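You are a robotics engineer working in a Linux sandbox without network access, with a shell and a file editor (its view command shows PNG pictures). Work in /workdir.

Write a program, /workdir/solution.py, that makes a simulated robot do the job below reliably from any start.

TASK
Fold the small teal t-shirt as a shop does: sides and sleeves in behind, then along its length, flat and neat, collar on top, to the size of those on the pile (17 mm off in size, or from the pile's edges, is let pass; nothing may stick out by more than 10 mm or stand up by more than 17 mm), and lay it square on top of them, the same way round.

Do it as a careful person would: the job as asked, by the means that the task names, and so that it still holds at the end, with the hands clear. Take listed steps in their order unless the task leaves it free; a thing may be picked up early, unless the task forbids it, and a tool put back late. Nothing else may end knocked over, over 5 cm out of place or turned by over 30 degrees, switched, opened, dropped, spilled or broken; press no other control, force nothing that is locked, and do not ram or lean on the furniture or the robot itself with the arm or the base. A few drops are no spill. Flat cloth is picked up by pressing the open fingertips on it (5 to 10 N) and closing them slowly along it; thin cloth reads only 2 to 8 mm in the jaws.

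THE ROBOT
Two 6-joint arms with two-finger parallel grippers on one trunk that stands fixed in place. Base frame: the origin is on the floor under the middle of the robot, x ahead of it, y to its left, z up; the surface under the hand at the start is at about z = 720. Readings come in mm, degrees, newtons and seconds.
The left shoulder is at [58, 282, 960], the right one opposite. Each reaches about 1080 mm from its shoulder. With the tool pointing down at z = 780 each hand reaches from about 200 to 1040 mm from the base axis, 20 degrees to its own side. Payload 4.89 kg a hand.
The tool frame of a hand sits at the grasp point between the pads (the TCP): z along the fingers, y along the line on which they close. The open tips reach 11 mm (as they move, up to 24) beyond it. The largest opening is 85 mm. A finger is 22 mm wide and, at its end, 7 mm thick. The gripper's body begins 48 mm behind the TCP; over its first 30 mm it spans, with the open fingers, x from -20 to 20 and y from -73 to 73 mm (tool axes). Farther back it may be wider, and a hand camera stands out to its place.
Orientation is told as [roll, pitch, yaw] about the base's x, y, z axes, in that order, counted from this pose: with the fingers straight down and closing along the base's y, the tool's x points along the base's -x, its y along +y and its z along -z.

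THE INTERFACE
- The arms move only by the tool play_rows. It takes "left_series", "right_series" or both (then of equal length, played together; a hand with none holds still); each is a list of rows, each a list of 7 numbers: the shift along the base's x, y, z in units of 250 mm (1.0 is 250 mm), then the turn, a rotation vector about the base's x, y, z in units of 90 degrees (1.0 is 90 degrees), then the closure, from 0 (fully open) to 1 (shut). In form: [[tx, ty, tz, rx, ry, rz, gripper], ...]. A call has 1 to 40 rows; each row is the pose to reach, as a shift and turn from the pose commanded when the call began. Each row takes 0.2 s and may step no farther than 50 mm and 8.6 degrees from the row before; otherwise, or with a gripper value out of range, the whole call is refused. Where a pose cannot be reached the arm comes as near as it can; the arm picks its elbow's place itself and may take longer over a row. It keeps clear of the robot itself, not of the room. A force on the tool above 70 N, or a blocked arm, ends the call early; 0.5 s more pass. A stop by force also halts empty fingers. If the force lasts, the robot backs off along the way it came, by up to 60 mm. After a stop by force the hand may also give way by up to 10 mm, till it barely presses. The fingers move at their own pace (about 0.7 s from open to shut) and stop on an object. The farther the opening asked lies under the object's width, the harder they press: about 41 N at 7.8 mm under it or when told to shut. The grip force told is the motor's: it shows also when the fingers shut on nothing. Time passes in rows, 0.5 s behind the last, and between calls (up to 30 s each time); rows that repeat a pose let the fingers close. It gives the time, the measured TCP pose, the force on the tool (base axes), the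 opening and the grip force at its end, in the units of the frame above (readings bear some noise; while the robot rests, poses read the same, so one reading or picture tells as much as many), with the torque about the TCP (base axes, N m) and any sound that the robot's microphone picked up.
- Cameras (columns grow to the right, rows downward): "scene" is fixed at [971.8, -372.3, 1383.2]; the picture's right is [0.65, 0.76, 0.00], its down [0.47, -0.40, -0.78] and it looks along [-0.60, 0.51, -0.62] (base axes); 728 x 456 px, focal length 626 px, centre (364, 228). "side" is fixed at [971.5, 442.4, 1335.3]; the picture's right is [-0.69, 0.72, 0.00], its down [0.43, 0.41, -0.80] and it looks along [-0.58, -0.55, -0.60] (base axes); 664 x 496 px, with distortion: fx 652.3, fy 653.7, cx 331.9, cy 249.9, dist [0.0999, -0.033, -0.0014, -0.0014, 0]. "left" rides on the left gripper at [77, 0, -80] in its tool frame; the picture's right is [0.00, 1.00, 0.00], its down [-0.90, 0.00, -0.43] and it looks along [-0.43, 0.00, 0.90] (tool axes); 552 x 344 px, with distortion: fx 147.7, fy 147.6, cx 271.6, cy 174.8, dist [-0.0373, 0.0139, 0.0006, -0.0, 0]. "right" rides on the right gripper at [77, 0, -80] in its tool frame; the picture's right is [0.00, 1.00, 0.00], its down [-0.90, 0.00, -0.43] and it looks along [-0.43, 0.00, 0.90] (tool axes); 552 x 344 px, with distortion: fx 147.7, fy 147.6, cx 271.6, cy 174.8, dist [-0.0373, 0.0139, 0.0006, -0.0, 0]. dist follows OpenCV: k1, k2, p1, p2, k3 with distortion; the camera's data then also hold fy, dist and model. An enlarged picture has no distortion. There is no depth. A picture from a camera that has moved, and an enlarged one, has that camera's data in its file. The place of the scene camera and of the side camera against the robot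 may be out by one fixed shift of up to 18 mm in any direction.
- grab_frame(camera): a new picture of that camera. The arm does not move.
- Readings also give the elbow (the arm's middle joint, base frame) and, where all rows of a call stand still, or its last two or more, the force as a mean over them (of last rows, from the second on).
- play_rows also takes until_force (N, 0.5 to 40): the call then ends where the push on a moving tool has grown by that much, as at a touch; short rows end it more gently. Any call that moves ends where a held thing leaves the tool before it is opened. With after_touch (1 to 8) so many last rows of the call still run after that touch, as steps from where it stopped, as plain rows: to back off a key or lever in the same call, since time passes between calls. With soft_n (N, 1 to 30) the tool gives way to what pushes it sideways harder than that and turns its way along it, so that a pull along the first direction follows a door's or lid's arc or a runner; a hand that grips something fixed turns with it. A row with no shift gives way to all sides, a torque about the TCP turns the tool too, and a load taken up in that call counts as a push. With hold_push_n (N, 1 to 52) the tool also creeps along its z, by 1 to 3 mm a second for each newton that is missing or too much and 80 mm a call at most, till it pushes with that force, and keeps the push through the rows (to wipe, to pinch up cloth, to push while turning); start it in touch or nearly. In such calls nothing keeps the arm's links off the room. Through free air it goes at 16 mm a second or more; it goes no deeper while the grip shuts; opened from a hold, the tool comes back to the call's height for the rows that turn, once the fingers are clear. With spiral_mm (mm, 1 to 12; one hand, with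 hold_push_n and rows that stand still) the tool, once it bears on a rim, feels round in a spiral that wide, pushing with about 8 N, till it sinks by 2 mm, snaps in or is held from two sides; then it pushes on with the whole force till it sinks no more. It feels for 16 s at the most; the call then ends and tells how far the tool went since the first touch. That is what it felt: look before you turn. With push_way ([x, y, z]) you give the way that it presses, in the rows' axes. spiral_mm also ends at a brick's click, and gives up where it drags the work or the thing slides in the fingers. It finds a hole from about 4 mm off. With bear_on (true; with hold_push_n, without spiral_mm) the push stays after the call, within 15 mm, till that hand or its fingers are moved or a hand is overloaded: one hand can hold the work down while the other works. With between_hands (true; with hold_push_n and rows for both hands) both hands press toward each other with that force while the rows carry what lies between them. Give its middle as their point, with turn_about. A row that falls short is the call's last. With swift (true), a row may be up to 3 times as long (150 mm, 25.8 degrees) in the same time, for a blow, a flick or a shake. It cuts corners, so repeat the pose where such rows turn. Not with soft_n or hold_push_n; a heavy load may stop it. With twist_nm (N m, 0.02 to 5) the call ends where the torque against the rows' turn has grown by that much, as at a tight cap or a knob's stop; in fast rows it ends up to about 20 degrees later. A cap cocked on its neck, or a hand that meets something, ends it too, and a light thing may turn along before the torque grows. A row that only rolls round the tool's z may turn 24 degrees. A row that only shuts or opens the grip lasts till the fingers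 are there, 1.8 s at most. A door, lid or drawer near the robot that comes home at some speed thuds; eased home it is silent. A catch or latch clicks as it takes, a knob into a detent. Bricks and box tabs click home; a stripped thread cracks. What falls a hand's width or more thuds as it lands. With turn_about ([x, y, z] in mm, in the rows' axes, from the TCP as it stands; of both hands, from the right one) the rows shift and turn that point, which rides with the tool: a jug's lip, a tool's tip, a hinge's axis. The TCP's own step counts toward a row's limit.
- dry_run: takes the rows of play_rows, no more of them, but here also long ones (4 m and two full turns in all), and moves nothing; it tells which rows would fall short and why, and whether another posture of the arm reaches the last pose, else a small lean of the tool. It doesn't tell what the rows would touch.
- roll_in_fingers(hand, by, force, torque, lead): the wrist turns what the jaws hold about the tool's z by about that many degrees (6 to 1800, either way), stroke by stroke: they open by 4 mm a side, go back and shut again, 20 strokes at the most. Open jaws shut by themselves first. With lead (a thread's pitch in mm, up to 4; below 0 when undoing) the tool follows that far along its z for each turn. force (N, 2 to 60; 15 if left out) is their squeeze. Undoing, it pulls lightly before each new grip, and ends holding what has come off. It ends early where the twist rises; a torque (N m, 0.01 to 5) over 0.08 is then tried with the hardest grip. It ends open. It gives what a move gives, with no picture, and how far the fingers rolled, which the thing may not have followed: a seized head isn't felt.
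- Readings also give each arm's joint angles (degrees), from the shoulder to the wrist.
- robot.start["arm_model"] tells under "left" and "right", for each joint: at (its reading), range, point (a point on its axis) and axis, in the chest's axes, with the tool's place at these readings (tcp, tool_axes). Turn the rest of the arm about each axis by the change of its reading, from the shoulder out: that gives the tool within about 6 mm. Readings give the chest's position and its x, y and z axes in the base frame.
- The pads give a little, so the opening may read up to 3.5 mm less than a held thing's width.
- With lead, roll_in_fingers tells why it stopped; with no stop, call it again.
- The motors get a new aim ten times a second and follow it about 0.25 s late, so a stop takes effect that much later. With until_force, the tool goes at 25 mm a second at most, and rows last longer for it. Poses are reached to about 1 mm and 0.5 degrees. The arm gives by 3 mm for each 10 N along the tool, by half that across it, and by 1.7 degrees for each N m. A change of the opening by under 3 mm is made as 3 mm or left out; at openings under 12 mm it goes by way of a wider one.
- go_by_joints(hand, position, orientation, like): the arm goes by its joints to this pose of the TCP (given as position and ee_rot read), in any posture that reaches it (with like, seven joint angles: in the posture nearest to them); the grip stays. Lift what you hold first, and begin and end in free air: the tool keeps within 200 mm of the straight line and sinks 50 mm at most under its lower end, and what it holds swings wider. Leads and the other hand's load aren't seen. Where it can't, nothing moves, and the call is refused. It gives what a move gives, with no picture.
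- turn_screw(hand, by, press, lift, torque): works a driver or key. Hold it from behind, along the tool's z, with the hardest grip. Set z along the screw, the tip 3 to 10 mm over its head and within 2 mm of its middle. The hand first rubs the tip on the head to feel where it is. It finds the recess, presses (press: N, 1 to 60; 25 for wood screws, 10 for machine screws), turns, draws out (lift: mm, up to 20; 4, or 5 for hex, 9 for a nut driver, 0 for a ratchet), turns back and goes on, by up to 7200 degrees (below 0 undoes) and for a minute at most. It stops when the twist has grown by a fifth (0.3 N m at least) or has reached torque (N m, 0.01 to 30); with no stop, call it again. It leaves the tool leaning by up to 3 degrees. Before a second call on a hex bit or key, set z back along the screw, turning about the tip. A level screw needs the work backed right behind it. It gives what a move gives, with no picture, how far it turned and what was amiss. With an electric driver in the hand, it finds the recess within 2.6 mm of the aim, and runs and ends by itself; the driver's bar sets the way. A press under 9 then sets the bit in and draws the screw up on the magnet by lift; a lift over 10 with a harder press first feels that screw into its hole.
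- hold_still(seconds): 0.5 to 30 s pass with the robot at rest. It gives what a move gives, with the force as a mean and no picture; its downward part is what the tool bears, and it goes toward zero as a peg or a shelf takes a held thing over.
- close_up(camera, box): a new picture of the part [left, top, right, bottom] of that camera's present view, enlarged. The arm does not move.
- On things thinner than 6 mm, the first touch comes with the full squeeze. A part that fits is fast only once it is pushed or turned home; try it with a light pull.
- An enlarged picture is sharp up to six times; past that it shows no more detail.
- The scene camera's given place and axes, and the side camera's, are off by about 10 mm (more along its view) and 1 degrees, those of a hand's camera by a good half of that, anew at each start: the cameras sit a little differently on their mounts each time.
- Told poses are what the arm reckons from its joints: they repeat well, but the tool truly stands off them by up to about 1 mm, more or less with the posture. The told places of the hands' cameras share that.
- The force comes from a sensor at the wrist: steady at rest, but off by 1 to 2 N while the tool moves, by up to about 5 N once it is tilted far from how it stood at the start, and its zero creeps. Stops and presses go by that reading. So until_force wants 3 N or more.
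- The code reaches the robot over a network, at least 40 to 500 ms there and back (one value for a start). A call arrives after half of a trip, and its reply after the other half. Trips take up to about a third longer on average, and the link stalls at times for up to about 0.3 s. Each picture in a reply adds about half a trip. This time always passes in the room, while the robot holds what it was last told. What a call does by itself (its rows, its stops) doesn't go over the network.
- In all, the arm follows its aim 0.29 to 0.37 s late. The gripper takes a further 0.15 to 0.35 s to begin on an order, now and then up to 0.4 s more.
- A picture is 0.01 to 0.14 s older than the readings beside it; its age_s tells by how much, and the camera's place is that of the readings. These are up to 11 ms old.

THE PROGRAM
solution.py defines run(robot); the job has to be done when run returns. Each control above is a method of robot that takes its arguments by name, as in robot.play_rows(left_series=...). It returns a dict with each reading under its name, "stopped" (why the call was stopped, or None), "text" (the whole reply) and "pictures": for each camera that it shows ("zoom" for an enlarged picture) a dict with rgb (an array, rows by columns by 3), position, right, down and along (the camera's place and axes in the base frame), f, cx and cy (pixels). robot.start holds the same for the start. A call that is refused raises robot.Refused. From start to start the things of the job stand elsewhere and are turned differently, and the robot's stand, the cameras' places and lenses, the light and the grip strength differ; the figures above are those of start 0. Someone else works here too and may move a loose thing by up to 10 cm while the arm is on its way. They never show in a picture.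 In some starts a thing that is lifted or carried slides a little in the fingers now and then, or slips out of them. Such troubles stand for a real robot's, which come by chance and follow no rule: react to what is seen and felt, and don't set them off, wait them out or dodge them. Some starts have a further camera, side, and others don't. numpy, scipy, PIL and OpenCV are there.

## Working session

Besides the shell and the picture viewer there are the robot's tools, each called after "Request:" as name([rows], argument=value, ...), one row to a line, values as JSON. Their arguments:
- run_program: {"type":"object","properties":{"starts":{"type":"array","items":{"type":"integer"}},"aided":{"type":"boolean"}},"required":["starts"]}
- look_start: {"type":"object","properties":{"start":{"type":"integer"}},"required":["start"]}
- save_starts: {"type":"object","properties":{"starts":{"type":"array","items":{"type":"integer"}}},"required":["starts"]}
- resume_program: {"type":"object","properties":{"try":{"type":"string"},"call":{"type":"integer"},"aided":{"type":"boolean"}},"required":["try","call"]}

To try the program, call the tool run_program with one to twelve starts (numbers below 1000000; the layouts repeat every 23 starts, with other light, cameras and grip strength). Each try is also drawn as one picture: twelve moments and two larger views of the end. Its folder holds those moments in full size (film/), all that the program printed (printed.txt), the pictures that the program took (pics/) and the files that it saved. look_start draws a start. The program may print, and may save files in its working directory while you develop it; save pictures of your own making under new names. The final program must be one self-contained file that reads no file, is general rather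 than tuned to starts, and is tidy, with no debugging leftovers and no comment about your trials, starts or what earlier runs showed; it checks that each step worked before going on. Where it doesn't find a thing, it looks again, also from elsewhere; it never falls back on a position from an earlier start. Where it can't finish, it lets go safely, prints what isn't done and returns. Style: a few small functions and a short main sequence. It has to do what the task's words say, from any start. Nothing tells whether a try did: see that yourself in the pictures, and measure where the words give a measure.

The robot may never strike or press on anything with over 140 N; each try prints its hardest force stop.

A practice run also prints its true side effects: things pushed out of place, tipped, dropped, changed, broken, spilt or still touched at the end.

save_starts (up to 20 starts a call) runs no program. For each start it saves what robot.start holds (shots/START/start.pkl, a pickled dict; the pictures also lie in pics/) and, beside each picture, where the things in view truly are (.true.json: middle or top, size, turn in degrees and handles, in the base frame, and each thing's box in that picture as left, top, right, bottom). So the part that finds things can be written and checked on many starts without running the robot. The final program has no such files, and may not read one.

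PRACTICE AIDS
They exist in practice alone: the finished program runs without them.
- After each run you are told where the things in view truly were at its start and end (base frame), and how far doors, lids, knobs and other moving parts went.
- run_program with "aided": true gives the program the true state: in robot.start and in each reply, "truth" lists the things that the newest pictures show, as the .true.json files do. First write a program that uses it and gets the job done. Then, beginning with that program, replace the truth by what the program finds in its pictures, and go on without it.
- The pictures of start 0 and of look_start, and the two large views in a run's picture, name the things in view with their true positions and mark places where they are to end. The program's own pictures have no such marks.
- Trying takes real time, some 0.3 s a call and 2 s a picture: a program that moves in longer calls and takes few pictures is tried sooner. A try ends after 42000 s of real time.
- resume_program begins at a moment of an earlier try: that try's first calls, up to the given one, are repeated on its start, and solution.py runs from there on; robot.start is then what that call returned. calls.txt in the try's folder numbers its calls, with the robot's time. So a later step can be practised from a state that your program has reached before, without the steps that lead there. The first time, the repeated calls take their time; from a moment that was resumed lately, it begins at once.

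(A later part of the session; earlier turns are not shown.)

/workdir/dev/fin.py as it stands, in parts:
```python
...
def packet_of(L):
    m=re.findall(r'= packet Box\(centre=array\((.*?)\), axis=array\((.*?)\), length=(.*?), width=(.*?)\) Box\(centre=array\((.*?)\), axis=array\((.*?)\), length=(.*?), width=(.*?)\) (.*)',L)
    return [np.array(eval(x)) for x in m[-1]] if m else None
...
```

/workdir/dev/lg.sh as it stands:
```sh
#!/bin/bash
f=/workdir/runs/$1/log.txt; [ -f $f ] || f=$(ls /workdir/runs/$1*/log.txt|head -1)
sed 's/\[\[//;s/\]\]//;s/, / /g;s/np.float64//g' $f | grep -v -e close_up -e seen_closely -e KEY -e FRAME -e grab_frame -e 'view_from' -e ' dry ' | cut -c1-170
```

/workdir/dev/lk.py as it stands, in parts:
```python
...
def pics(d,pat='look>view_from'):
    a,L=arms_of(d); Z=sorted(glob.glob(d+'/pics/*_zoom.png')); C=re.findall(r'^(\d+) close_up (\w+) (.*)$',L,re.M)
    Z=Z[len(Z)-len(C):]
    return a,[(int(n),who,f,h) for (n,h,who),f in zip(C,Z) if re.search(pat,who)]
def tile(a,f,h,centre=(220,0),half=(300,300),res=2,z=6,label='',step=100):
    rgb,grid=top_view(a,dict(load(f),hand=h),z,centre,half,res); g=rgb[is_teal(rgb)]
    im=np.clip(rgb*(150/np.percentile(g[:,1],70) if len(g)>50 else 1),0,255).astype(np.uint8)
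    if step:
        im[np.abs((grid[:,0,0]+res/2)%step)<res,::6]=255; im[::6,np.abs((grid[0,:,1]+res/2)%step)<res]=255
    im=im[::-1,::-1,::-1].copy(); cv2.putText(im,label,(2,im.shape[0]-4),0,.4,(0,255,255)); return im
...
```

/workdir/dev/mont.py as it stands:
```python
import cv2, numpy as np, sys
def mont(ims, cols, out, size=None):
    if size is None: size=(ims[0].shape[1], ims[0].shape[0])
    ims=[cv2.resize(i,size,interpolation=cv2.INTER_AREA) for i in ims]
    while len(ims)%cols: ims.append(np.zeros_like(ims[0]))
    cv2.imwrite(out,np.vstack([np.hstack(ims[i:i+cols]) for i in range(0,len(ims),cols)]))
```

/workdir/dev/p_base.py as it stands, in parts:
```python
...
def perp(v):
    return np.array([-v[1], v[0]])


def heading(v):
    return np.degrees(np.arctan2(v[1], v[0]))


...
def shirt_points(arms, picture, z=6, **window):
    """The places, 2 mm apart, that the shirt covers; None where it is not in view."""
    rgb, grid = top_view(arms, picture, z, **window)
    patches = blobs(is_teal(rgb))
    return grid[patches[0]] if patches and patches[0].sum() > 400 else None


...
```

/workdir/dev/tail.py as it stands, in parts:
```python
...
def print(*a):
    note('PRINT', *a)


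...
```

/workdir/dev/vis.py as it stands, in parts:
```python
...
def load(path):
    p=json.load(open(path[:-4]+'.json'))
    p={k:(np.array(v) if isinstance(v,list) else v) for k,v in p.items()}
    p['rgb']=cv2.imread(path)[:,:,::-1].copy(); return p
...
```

View /workdir/dev/v2.png

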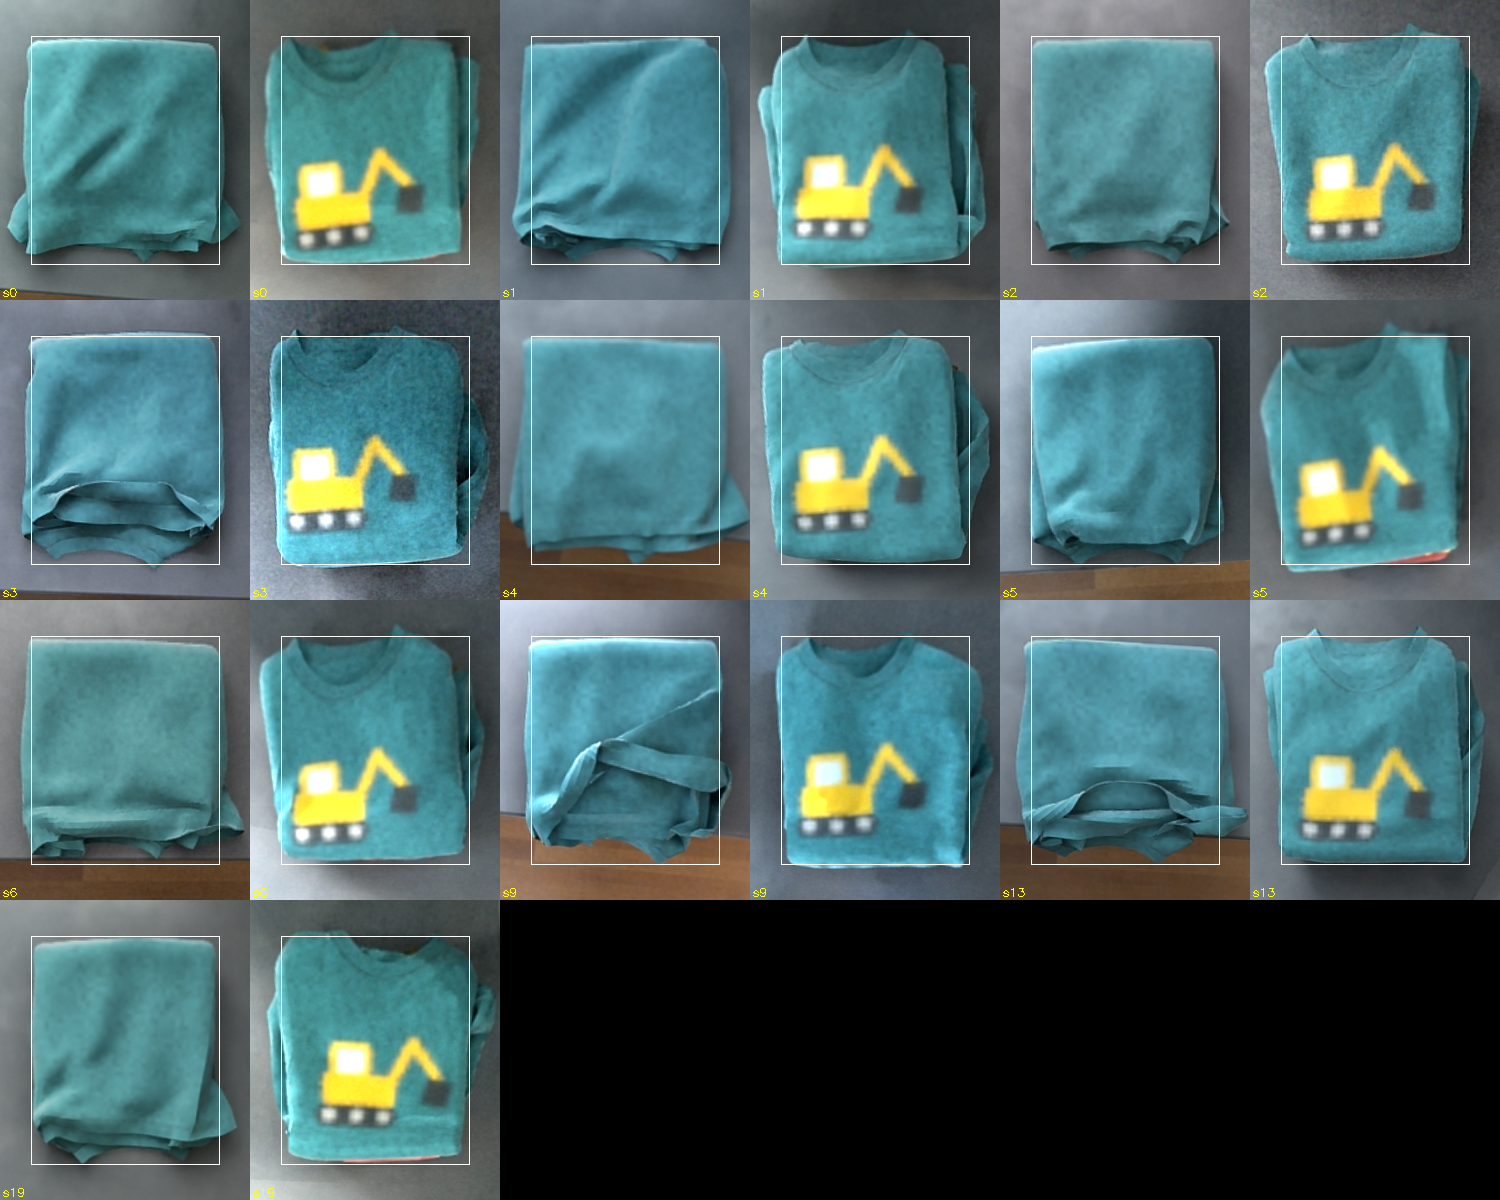

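View /workdir/dev/v.png

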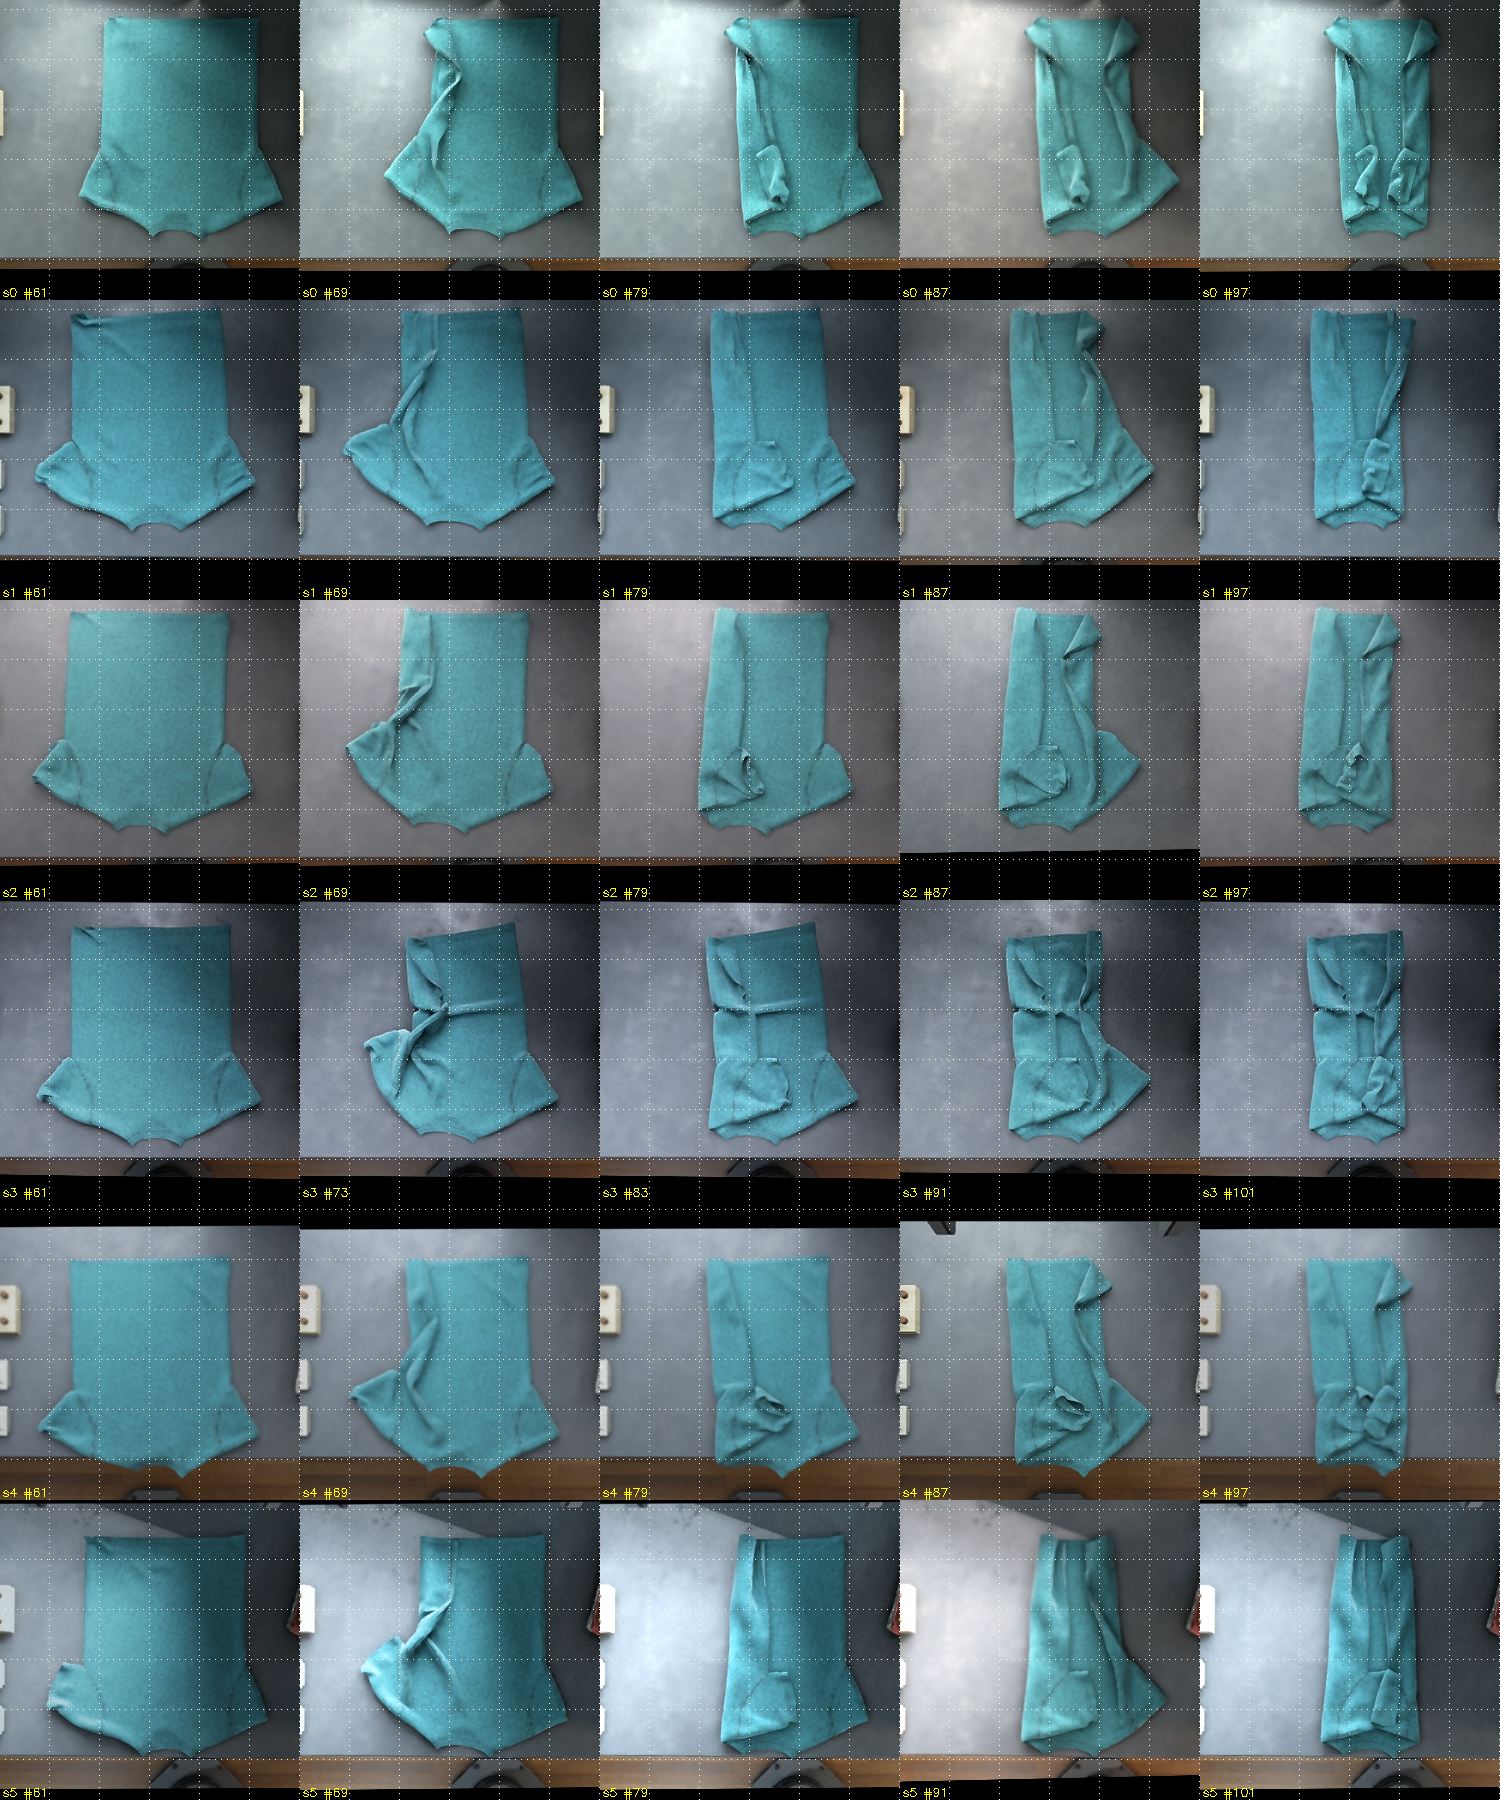

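```bash
cd /workdir/dev; python3 lk.py 017 3,4,5,6,7 2 5 6 9 13 18 19; ./lg.sh 017_start11 | tail -22; ./lg.sh 017_start18 | grep -v '  T ' | tail -14
```

```text
17 [86s t=27.6] survey>feel_height r[329 -360 115 0 0 0] F[0.1 -0.6 -0.3] w3.2  
   = look_at_pile Box(centre=([ 329.34 -359.24]) axis=([ 1.   -0.07]) length=(228.86380599323144) width=(186.6924670313865))
   = survey (([271. -78.]) Box(centre=([ 329.34 -437.24]) axis=([ 1.   -0.07]) length=(228.86380599323144) width=(186.6924670313865)) (62.58447481477836))
   = hem_place (480 0)
      T 281 -95 1] [273 -28 1] [268 13 5] [297 -176 1 neck [314 24 1] open 0.24 top 793.0
22 [119s t=37.7] spread>open_up>take_heap>pinch>approach l[286 36 111 -84 1 -8] F[0.2 0.4 0.1] w44.7 r[306 -181 110 97 -1 8] F[-0.4 -1.0 0.1] w45.2  
23 [159s t=39.5] spread>open_up>take_heap>pinch l[286 36 1 -84 1 -8] F[0.6 -0.3 0.5] w44.7 r[306 -182 1 97 -1 8] F[-0.2 -1.2 2.4] w45.5  
      T 280 -95 1] [273 -28 1] [269 13 1] [298 -176 1 neck [315 27 2] open 0.24 top 792.0
24 [450s t=45.6] spread>open_up>take_heap>pinch l[287 36 18 -83 1 -8] F[0.2 -0.7 -0.2] w5.5 r[306 -182 17 97 -1 8] F[-0.3 -1.1 -0.5] w6.1  
      T 280 -95 1] [273 -28 1] [269 14 5] [306 -170 16 neck [295 26 17] open 0.22 top 796.0
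25 [576s t=48.8] open_up>hang_and_lay l[-1 109 450 -90 0 0] F[0.1 0.1 -0.3] w5.5 r[0 -110 449 90 0 0] F[0.2 -0.2 -0.9] w6.1  
      T -1 -161 196] [6 52 94] [10 105 287] [2 -99 446 neck [6 98 444] open 0.16 top 1203.0
26 [668s t=51.4] spread>open_up>hang_and_lay l[0 147 450 -90 0 0] F[0.3 0.0 -0.1] w2.9 r[0 -147 449 90 0 0] F[0.2 -1.1 -0.7] w6.1 stopped in row 10 (left hand): the force
      T -35 -198 193] [-23 -215 29] [-16 76 74] [1 -137 446 neck [30 -18 269] open 0.15 top 1200.0
      T -28 -245 211] [-47 -326 80] [-15 -152 25] [1 -137 446 neck [30 -136 245] open 0.14 top 1199.0
28 [845s t=56.6] open_up>hang_and_lay l[399 143 7 -90 -15 0] F[0.2 0.2 0.1] w0.0 r[400 -143 8 90 -15 0] F[0.4 -2.3 0.4] w6.1  
      T 137 -241 4] [-27 -113 -3] [-24 -90 -19] [399 -134 3 neck [181 -94 2] open 0.39 top 757.0
PRINT Not done: the shirt slipped from the fingers
29 [905s t=58.3] _run_code>withdraw l[399 143 8 -90 -15 0] F[0.3 -0.1 1.0] w40.0 r[400 -143 8 90 -15 0] F[0.5 -2.0 -0.3] w40.0  
      T 137 -241 4] [-27 -113 -2] [-25 -90 -18] [398 -133 5 neck [180 -94 2] open 0.4 top 753.0
30 [951s t=62.3] _run_code>withdraw l[250 385 300 0 0 0] F[0.2 0.0 0.0] w85.3 r[249 -385 300 0 0 0] F[0.4 0.0 0.0] w84.7  
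      T 137 -241 4] [-27 -113 -2] [-25 -90 -18] [401 -133 4 neck [180 -94 2] open 0.4 top 752.0
102 [4915s t=229.2] fold_length>pinch l[401 60 16 -15 38 -18] F[2.4 2.0 -2.3] w3.2 r[383 -87 16 45 -4 5] F[-0.3 0.2 -0.7] w3.2  
103 [5114s t=234.4] fold_length>turn_over l[21 62 27 -85 -2 -46] F[0.0 0.8 3.4] w3.2 r[22 -87 27 115 -2 5] F[-0.2 0.3 -0.5] w3.2  
104 [5288s t=237.8] fold_length>let_go l[-3 86 96 -85 -14 -43] F[0.3 0.5 3.2] w28.1 r[-2 -111 96 115 -14 8] F[-0.4 0.0 -0.5] w28.1  
   = look_at_pile Box(centre=([ 284.6  -358.08]) axis=([1.   0.03]) length=(230.08031160218675) width=(188.2255829535559))
   = packet Box(centre=array([85.92136189 -3.31351172]) axis=array([0.99937312 0.03540288]) length=(219.0062266319008) width=(204.08579443331374)) Box(centre=array([ 284.
109 [5336s t=254.3] stack>stack>pinch>approach l[184 90 109 -88 -9 -6] F[0.0 0.0 1.5] w40.5 r[189 -66 109 92 -9 5] F[0.0 0.8 -0.4] w40.5  
112 [5381s t=256.4] stack>stack>pinch l[171 82 2 -88 -9 -6] F[-0.1 0.0 7.2] w40.8 r[179 -64 2 92 -9 5] F[-1.5 0.3 10.1] w41.7  
113 [5557s t=260.2] stack>stack>pinch l[171 82 16 -88 -9 -6] F[-0.2 -0.1 0.6] w5.6 r[178 -65 16 92 -9 5] F[-0.2 0.4 -0.7] w7.1  
114 [5670s t=263.3] stack>stack l[111 80 318 -88 -1 -5] F[0.2 -0.1 -0.5] w5.6 r[119 -67 318 92 0 6] F[-0.3 0.4 -1.4] w6.8  
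115 [5770s t=266.1] stack>stack l[223 -136 319 -88 14 -6] F[1.3 0.3 -0.8] w5.3 r[228 -278 318 92 12 6] F[0.1 0.2 -1.4] w6.8  ['left hand out of reach approached as far as
PRINT Not done: an arm was stopped while carrying the shirt
116 [5876s t=269.3] _run_code>withdraw l[197 71 60 -88 14 -6] F[0.9 0.6 -0.2] w5.3 r[203 -71 60 92 12 6] F[-0.5 0.2 0.0] w6.8  
117 [5916s t=271.1] _run_code>withdraw l[197 71 59 -88 14 -6] F[1.2 0.4 -0.3] w40.5 r[203 -71 60 92 12 6] F[-0.4 -0.2 -0.5] w40.0  
118 [5958s t=274.9] _run_code>withdraw l[250 385 300 0 10 2] F[0.6 0.1 -0.8] w85.2 r[250 -385 300 0 0 0] F[0.2 0.5 -0.4] w85.2  
```

View /workdir/dev/v.png

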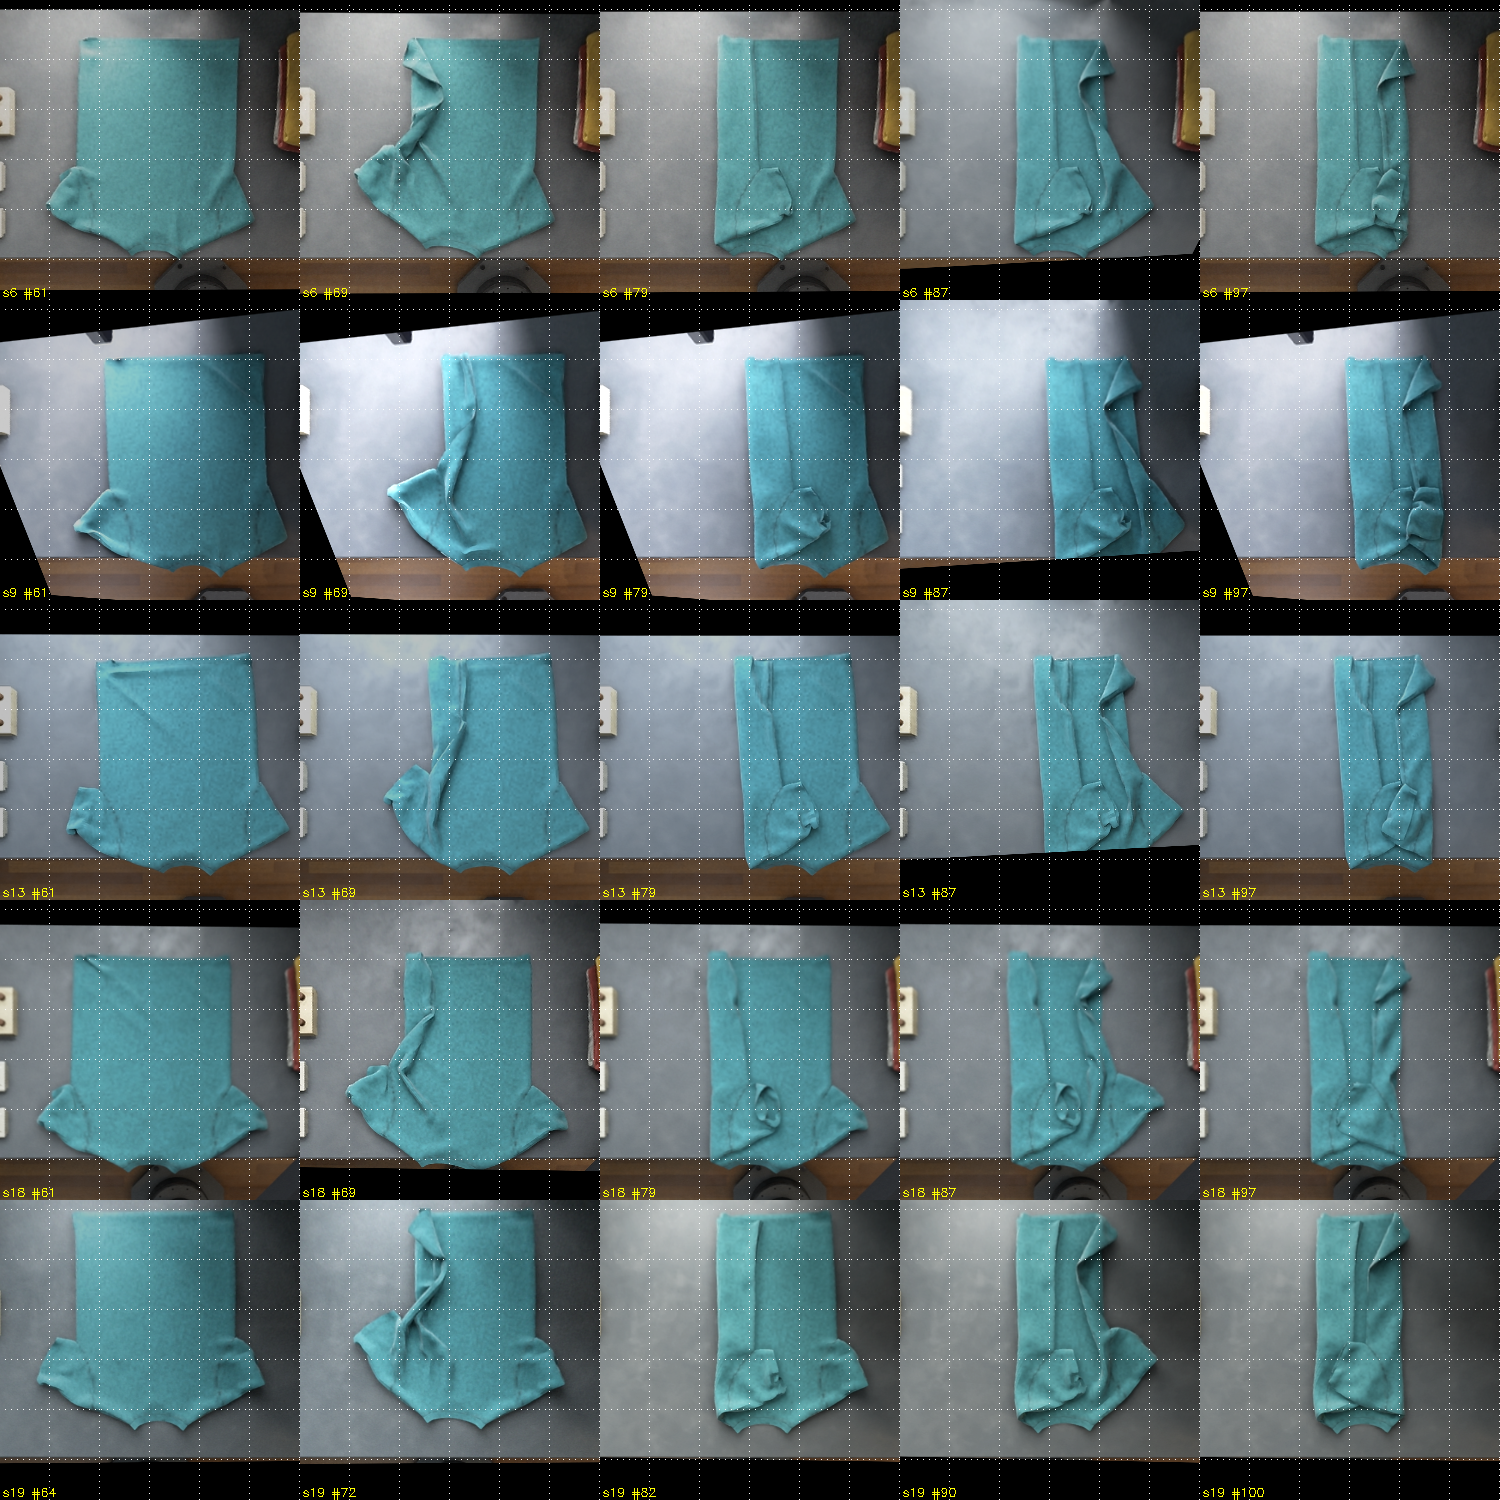

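```bash
cd /workdir/dev; ./lg.sh 017_start6 | sed -n '/= body/,/fold_length>let_go/p' | cut -c1-150; cat > z.py <<'E'
import sys
from lk import *
run=sys.argv[1]; idx=[int(i) for i in sys.argv[2].split(',')]; S=sys.argv[3:]
ims=[]
for s in S:
    a,P=pics(f'../runs/{run}_start{s}'); pts=shirt_points(a,dict(load(P[3][2]),hand=P[3][3])); c=(pts.min(0)+pts.max(0))/2
    for i in idx:
        ims.append(tile(a,P[i][2],P[i][3],centre=c+(0,-55),half=(240,190),res=1,label=f's{s} #{P[i][0]}',step=0))
mont(ims,4,'v.png',(380,480))
E
python3 z.py 017 3,5,6,7 6 19 4
```

```text
   = body Box(centre=array([225.813 -19.164]) axis=array([-1.    -0.009]) length=(440.41761721521294) width=(318.27327395523355)) left 91.2
   = side_bound 161.25877298541891
62 [3143s t=150.4] fold_sides>fold_side>fold_side>pinch>approach l[330 141 111 1 0 -2] F[0.1 -0.6 0.9] w32.4 r[250 -385 301 0 0 0] F[-0.2 0.0 0.0] w85
64 [3191s t=152.5] fold_sides>fold_side>fold_side>pinch l[330 140 1 1 0 -2] F[0.2 -1.1 1.9] w32.4  
      T 437 141 11] [439 -172 2] [68 -176 6] [99 199 13 neck [18 -16 2] open 0.91 top 749.0
65 [3317s t=154.6] fold_sides>fold_side>fold_side>pinch l[330 126 18 0 0 -2] F[-0.1 -0.1 -0.6] w1.9  
      T 437 140 11] [439 -172 2] [68 -176 6] [102 199 13 neck [19 -14 2] open 0.9 top 750.0
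66 [3470s t=157.3] fold_side>fold_side>turn_over l[326 15 16 1 0 25] F[-1.7 -0.5 2.5] w1.9  
      T 389 92 15] [439 -172 2] [68 -176 6] [162 184 12 neck [25 -6 3] open 0.8 top 754.0
67 [3570s t=159.6] fold_sides>fold_side>fold_side>let_go l[327 -18 87 0 0 25] F[-1.9 0.2 2.0] w28.1  
      T 388 95 12] [439 -172 2] [68 -176 6] [161 185 12 neck [25 -6 2] open 0.8 top 755.0
70 [3594s t=166.6] fold_sides>fold_side>fold_side>pinch>approach l[164 182 110 0 0 -3] F[0.1 -0.4 1.2] w32.4 r[250 -385 301 0 0 0] F[-0.2 0.5 0.5] w85
72 [3647s t=168.7] fold_sides>fold_side>fold_side>pinch l[168 183 2 0 0 -3] F[-0.2 -0.5 6.1] w32.9  
      T 388 95 12] [439 -172 2] [68 -176 6] [165 185 4 neck [24 -6 2] open 0.8 top 755.0
73 [3743s t=170.5] fold_sides>fold_side>fold_side>pinch l[168 173 17 0 0 -3] F[0.8 -1.1 -0.2] w3.1  
      T 389 95 12] [439 -172 2] [68 -176 6] [164 174 21 neck [24 -6 2] open 0.8 top 755.0
74 [3827s t=173.1] fold_side>fold_side>turn_over l[98 -22 24 0 0 0] F[-0.3 0.3 0.8] w3.1  
      T 391 86 20] [439 -172 2] [68 -176 6] [95 -21 28 neck [19 -13 2] open 0.7 top 756.0
      T 391 86 21] [439 -172 2] [68 -176 6] [95 -21 28 neck [19 -13 2] open 0.7 top 756.0
   = side_bound 100.53253165014009
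76 [3907s t=175.3] fold_sides>fold_side>fold_side l[98 -48 24 1 -1 45] F[-2.0 0.2 3.0] w3.1  
      T 437 -9 10] [439 -171 2] [67 -178 6] [95 -50 27 neck [16 -17 2] open 0.68 top 756.0
77 [3968s t=177.3] fold_sides>fold_side>fold_side>let_go l[98 -83 95 0 0 45] F[-2.9 0.3 2.9] w28.3  
      T 437 -9 10] [439 -171 2] [67 -178 6] [90 -74 18 neck [16 -17 2] open 0.68 top 746.0
   = side_bound 87.24983483641246
   = side_bound 84.63412250911438
   = side_bound 82.01841018181631
   = body Box(centre=array([225.813 -19.164]) axis=array([-1.    -0.009]) length=(440.41761721521294) width=(318.27327395523355)) right 97.8
   = side_bound 158.781704197291
80 [3998s t=185.6] fold_sides>fold_side>fold_side>pinch>approach l[250 386 300 0 0 0] F[-0.9 -0.1 0.5] w85.2 r[332 -174 112 1 0 2] F[-0.5 0.4 0.3] w32
82 [4046s t=188.5] fold_sides>fold_side>fold_side>pinch r[332 -170 1 1 0 2] F[-0.2 0.3 0.9] w32.4  
83 [4100s t=190.7] fold_sides>fold_side>fold_side>pinch r[331 -156 18 1 0 2] F[-0.2 0.1 -0.2] w2.4  
      T 437 -9 10] [433 -172 5] [68 -179 6] [90 -74 18 neck [16 -17 2] open 0.67 top 749.0
84 [4180s t=193.5] fold_side>fold_side>turn_over r[326 -66 17 0 12 -15] F[-0.2 0.3 0.7] w2.4  
      T 437 -9 10] [376 -127 2] [90 -178 5] [91 -75 18 neck [18 -19 2] open 0.59 top 758.0
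85 [4236s t=195.9] fold_sides>fold_side>fold_side>let_go r[327 -32 87 1 17 -10] F[-0.6 0.2 0.5] w28.3  
      T 437 -9 10] [376 -127 2] [89 -178 4] [91 -75 18 neck [18 -19 2] open 0.59 top 752.0
88 [4257s t=202.6] fold_sides>fold_side>fold_side>pinch>approach l[250 386 300 0 0 0] F[-0.4 -0.8 0.5] w85.2 r[112 -202 111 1 0 3] F[-0.4 0.5 0.4] w31
90 [4286s t=204.6] fold_sides>fold_side>fold_side>pinch r[112 -201 2 1 0 3] F[-0.8 0.1 3.6] w31.9  
      T 437 -9 10] [376 -127 2] [89 -178 1] [91 -75 18 neck [18 -19 2] open 0.59 top 752.0
91 [4362s t=206.8] fold_sides>fold_side>fold_side>pinch r[111 -191 17 1 0 3] F[-0.2 0.5 -0.2] w1.9  
      T 437 -9 10] [376 -127 2] [88 -182 2] [91 -76 18 neck [19 -21 2] open 0.59 top 752.0
92 [4432s t=209.1] fold_side>fold_side>turn_over r[97 -51 24 0 0 0] F[-0.4 0.3 1.0] w1.9  
      T 437 -9 10] [376 -125 2] [77 -69 27] [90 -79 11 neck [18 -20 2] open 0.52 top 755.0
   = side_bound 95.50799140929752
94 [4515s t=211.7] fold_sides>fold_side>fold_side r[97 -47 25 0 4 -41] F[-0.4 0.9 0.5] w1.6  
      T 437 -9 10] [376 -125 2] [78 -72 28] [91 -80 11 neck [18 -20 2] open 0.52 top 758.0
95 [4556s t=214.1] fold_sides>fold_side>fold_side>let_go r[97 -13 95 0 8 -35] F[-0.1 0.4 0.2] w27.6  
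      T 437 -9 10] [376 -125 2] [76 -71 30] [90 -80 11 neck [18 -20 2] open 0.52 top 759.0
98 [4584s t=223.0] fold_length>pinch>approach l[438 56 109 -45 -5 -5] F[0.4 -0.7 -0.1] w38.4 r[429 -99 110 45 6 16] F[-0.6 0.6 0.2] w38.4  
101 [4615s t=225.3] fold_length>pinch l[437 56 1 -45 -5 -5] F[-1.6 -1.4 5.4] w38.4 r[431 -99 2 45 5 15] F[-1.5 -0.2 4.5] w38.4  
      T 437 -9 9] [374 -124 5] [76 -71 30] [90 -80 11 neck [18 -20 2] open 0.52 top 759.0
102 [4691s t=227.3] fold_length>pinch l[426 44 15 -45 -5 -5] F[0.0 -1.3 0.0] w3.6 r[420 -88 16 45 5 15] F[-0.5 0.7 -0.4] w4.0  
      T 443 -2 12] [384 -128 26] [78 -71 30] [91 -80 11 neck [19 -19 2] open 0.51 top 767.0
103 [4856s t=231.7] fold_length>turn_over l[35 39 27 -115 25 -25] F[1.9 1.6 -2.2] w3.6 r[34 -93 26 115 24 25] F[0.1 0.9 0.0] w3.6  
      T 9 8 12] [47 -141 48] [72 -70 23] [89 -80 10 neck [19 -19 2] open 0.28 top 769.0
104 [4931s t=234.2] fold_length>let_go l[11 64 96 -115 19 -25] F[1.7 0.8 -2.2] w27.6 r[11 -117 96 115 18 25] F[-0.1 0.5 -0.4] w27.6  
```

View /workdir/dev/v.png

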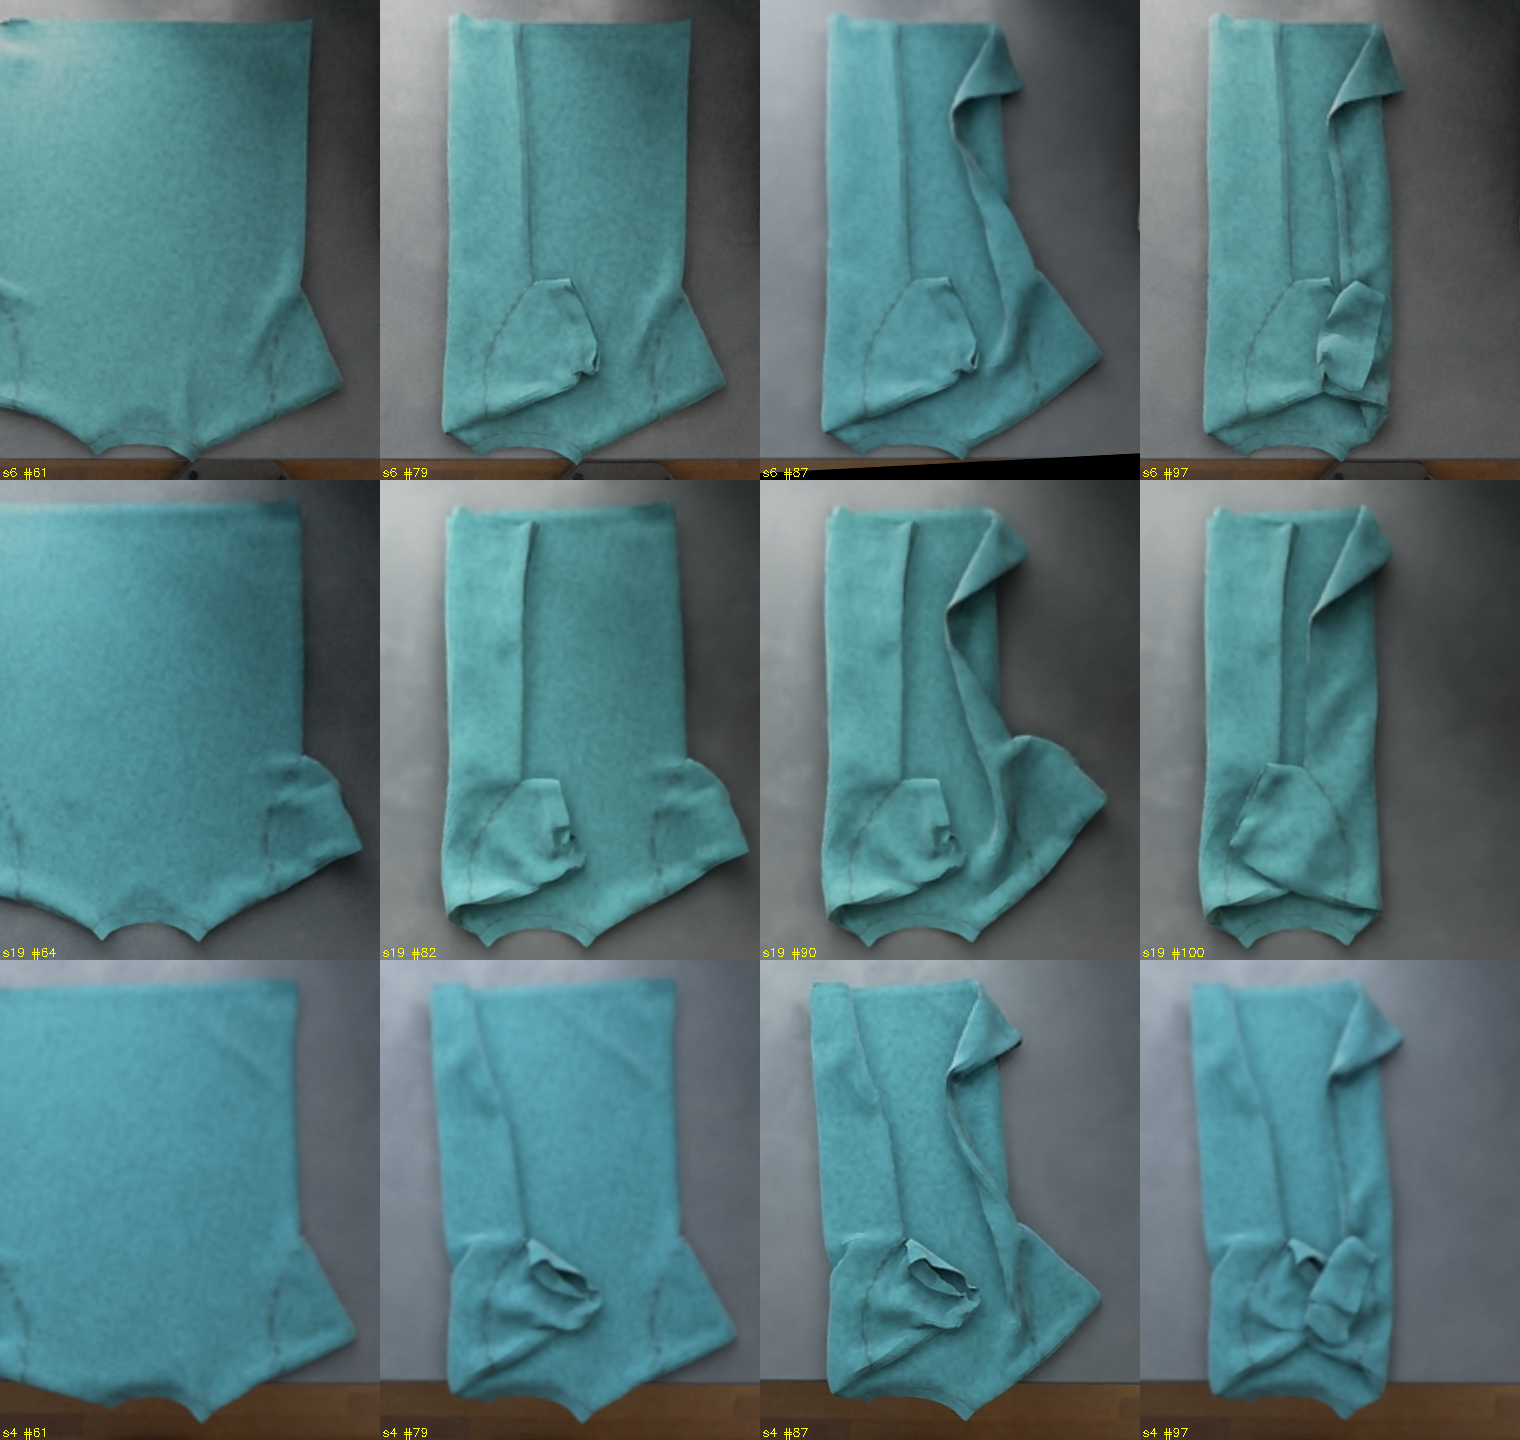

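```bash
cd /workdir/dev; cat > tr.py <<'E'
import sys
from fin import *
run=sys.argv[1]; S=sys.argv[2:] or sorted([d.split('start')[1] for d in glob.glob(f'../runs/{run}_start*')],key=int)
for s in S:
    d=f'../runs/{run}_start{s}'; L=open(d+'/log.txt').read(); m=packet_of(L)
    if not m: continue
    c,ax,ln,w,pc,pax,pl,pw,h=m
    lines=L.split('\n'); hands=None; tag=''; out=[]
    i0=[i for i,l in enumerate(lines) if 'fold_length>pinch>approach' in l][0]
    ev={}
    for l in lines[i0:]:
        mm=re.match(r'(\d+) \[.*?\] (\S+) l\[(.*?)\] .* r\[(.*?)\]',l)
        if mm: tag=mm[1]+mm[2].split('>')[-1]; hands=[np.array(list(map(float,x.split()))) for x in (mm[3],mm[4])]
        mm=re.match(r'\s+T (\[\[.*\]\]) neck (\[.*?\])',l)
        if mm: ev[tag]=(hands,np.array(eval(mm[1])),np.array(eval(mm[2])))
    print('s'+s,'packet ax %.1f'%heading(ax),'w %.0f'%w)
    for k,(hs,cs,nk) in ev.items():
        if 'approach' in k or 'withdraw' in k: continue
        cc,aa=(pc,pax) if np.linalg.norm(nk[:2]-pc)<200 else (c,ax)
        f=lambda p:'(%d %d %d)'%((p[:2]-cc)@aa,(p[:2]-cc)@perp(aa),p[2])
        print('   ',k.ljust(13),'L',f(hs[0]),'R',f(hs[1]),'neck',f(nk),'hem',f(cs[0]),f(cs[1]))
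E
python3 tr.py 017 0 5 6 13
```

```text
s0 packet ax 4.4 w 201
    101pinch      L (298 93 1) R (311 -94 2) neck (-92 25 2) hem (294 97 20) (278 -121 9)
    102pinch      L (286 83 17) R (300 -82 16) neck (-92 25 2) hem (283 89 37) (277 -114 31)
    103turn_over  L (-64 98 27) R (-77 -66 25) neck (-92 25 2) hem (-67 114 43) (-80 -107 22)
    104let_go     L (-86 124 96) R (-103 -89 95) neck (-92 25 2) hem (-79 117 2) (-81 -114 2)
    112pinch      L (93 65 2) R (96 -64 2) neck (-92 25 2) hem (-78 118 2) (-78 -114 2)
    113pinch      L (93 66 16) R (95 -65 15) neck (-82 26 2) hem (-67 119 2) (-61 -115 2)
    114stack      L (27 66 323) R (29 -64 321) neck (34 27 130) hem (4 83 131) (10 -65 140)
    115stack      L (-85 67 83) R (-82 -66 82) neck (102 31 64) hem (103 83 67) (89 -88 78)
    117let_go     L (-119 66 152) R (-117 -65 151) neck (103 30 64) hem (103 83 67) (89 -88 77)
    124pat        L (-95 75 72) R (-96 -75 71) neck (102 31 64) hem (102 84 67) (89 -88 77)
    125pat        L (-95 75 143) R (-95 -74 141) neck (102 30 64) hem (102 84 67) (89 -88 77)
s5 packet ax -3.9 w 187
    105pinch      L (313 75 4) R (321 -45 1) neck (-101 -4 2) hem (302 41 6) (300 -9 5)
    106pinch      L (302 63 16) R (309 -34 16) neck (-101 -4 2) hem (306 41 11) (303 -8 6)
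    107turn_over  L (-85 44 26) R (-81 -51 26) neck (-101 -4 2) hem (-86 21 11) (-77 -28 7)
    108let_go     L (-110 68 96) R (-104 -77 96) neck (-101 -4 2) hem (-86 21 6) (-77 -28 8)
    116pinch      L (84 64 2) R (99 -65 2) neck (-100 -4 2) hem (-85 22 6) (-76 -30 9)
    117pinch      L (84 64 16) R (99 -66 16) neck (-86 -1 2) hem (-71 25 5) (-63 -31 7)
    118stack      L (23 64 323) R (36 -65 323) neck (33 15 125) hem (3 33 154) (16 -56 142)
    119stack      L (-93 65 83) R (-79 -65 82) neck (103 34 64) hem (72 42 76) (94 -74 70)
    122let_go     L (-129 64 152) R (-114 -67 153) neck (104 33 64) hem (72 42 76) (94 -74 69)
    129pat        L (-93 74 73) R (-93 -74 72) neck (104 34 64) hem (72 42 76) (94 -74 70)
    130pat        L (-93 74 143) R (-93 -74 142) neck (104 33 64) hem (72 42 76) (94 -74 70)
s6 packet ax 0.0 w 204
    101pinch      L (325 91 1) R (319 -64 2) neck (-94 15 2) hem (325 26 9) (262 -89 5)
    102pinch      L (314 79 15) R (308 -53 16) neck (-93 16 2) hem (331 33 12) (272 -93 26)
    103turn_over  L (-77 74 27) R (-78 -58 26) neck (-93 16 2) hem (-103 43 12) (-65 -106 48)
    104let_go     L (-101 99 96) R (-101 -82 96) neck (-93 16 2) hem (-106 45 8) (-81 -118 15)
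    112pinch      L (96 67 2) R (96 -66 2) neck (-92 18 2) hem (-104 47 9) (-78 -121 13)
    113pinch      L (95 67 15) R (96 -66 16) neck (-80 25 2) hem (-90 55 10) (-63 -123 2)
    114stack      L (29 67 323) R (30 -66 323) neck (30 23 130) hem (2 63 132) (10 -102 144)
    115stack      L (-81 67 83) R (-81 -65 83) neck (107 25 64) hem (106 59 66) (73 -100 20)
    118let_go     L (-115 66 153) R (-115 -66 153) neck (108 24 64) hem (107 59 66) (73 -99 20)
    125pat        L (-93 73 72) R (-94 -73 73) neck (107 24 64) hem (106 59 66) (73 -99 20)
    126pat        L (-93 73 142) R (-94 -73 143) neck (108 24 64) hem (107 59 66) (73 -99 20)
s13 packet ax 3.3 w 209
    101pinch      L (318 92 1) R (313 -57 3) neck (-95 13 -13) hem (312 27 16) (266 -93 2)
    102pinch      L (307 81 16) R (301 -45 15) neck (-94 14 -10) hem (314 28 28) (276 -98 19)
    103turn_over  L (-67 74 26) R (-67 -52 26) neck (-95 14 -11) hem (-98 50 12) (-53 -103 49)
    104let_go     L (-90 99 95) R (-92 -75 95) neck (-95 14 -11) hem (-99 50 8) (-59 -113 32)
    112pinch      L (94 67 2) R (92 -64 2) neck (-95 15 -9) hem (-98 51 9) (-57 -116 32)
    113pinch      L (94 67 15) R (90 -64 15) neck (-89 17 0) hem (-85 54 10) (-38 -111 34)
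    114stack      L (30 67 320) R (27 -64 320) neck (39 13 122) hem (6 74 132) (-13 -96 144)
    115stack      L (-81 66 79) R (-84 -64 81) neck (108 6 64) hem (96 61 69) (71 -95 29)
    118let_go     L (-116 66 149) R (-118 -64 149) neck (108 6 64) hem (97 61 69) (72 -93 29)
    125pat        L (-95 74 70) R (-95 -73 71) neck (108 6 64) hem (96 61 69) (72 -93 29)
    126pat        L (-93 75 139) R (-95 -73 139) neck (108 6 64) hem (97 61 69) (72 -92 29)
```

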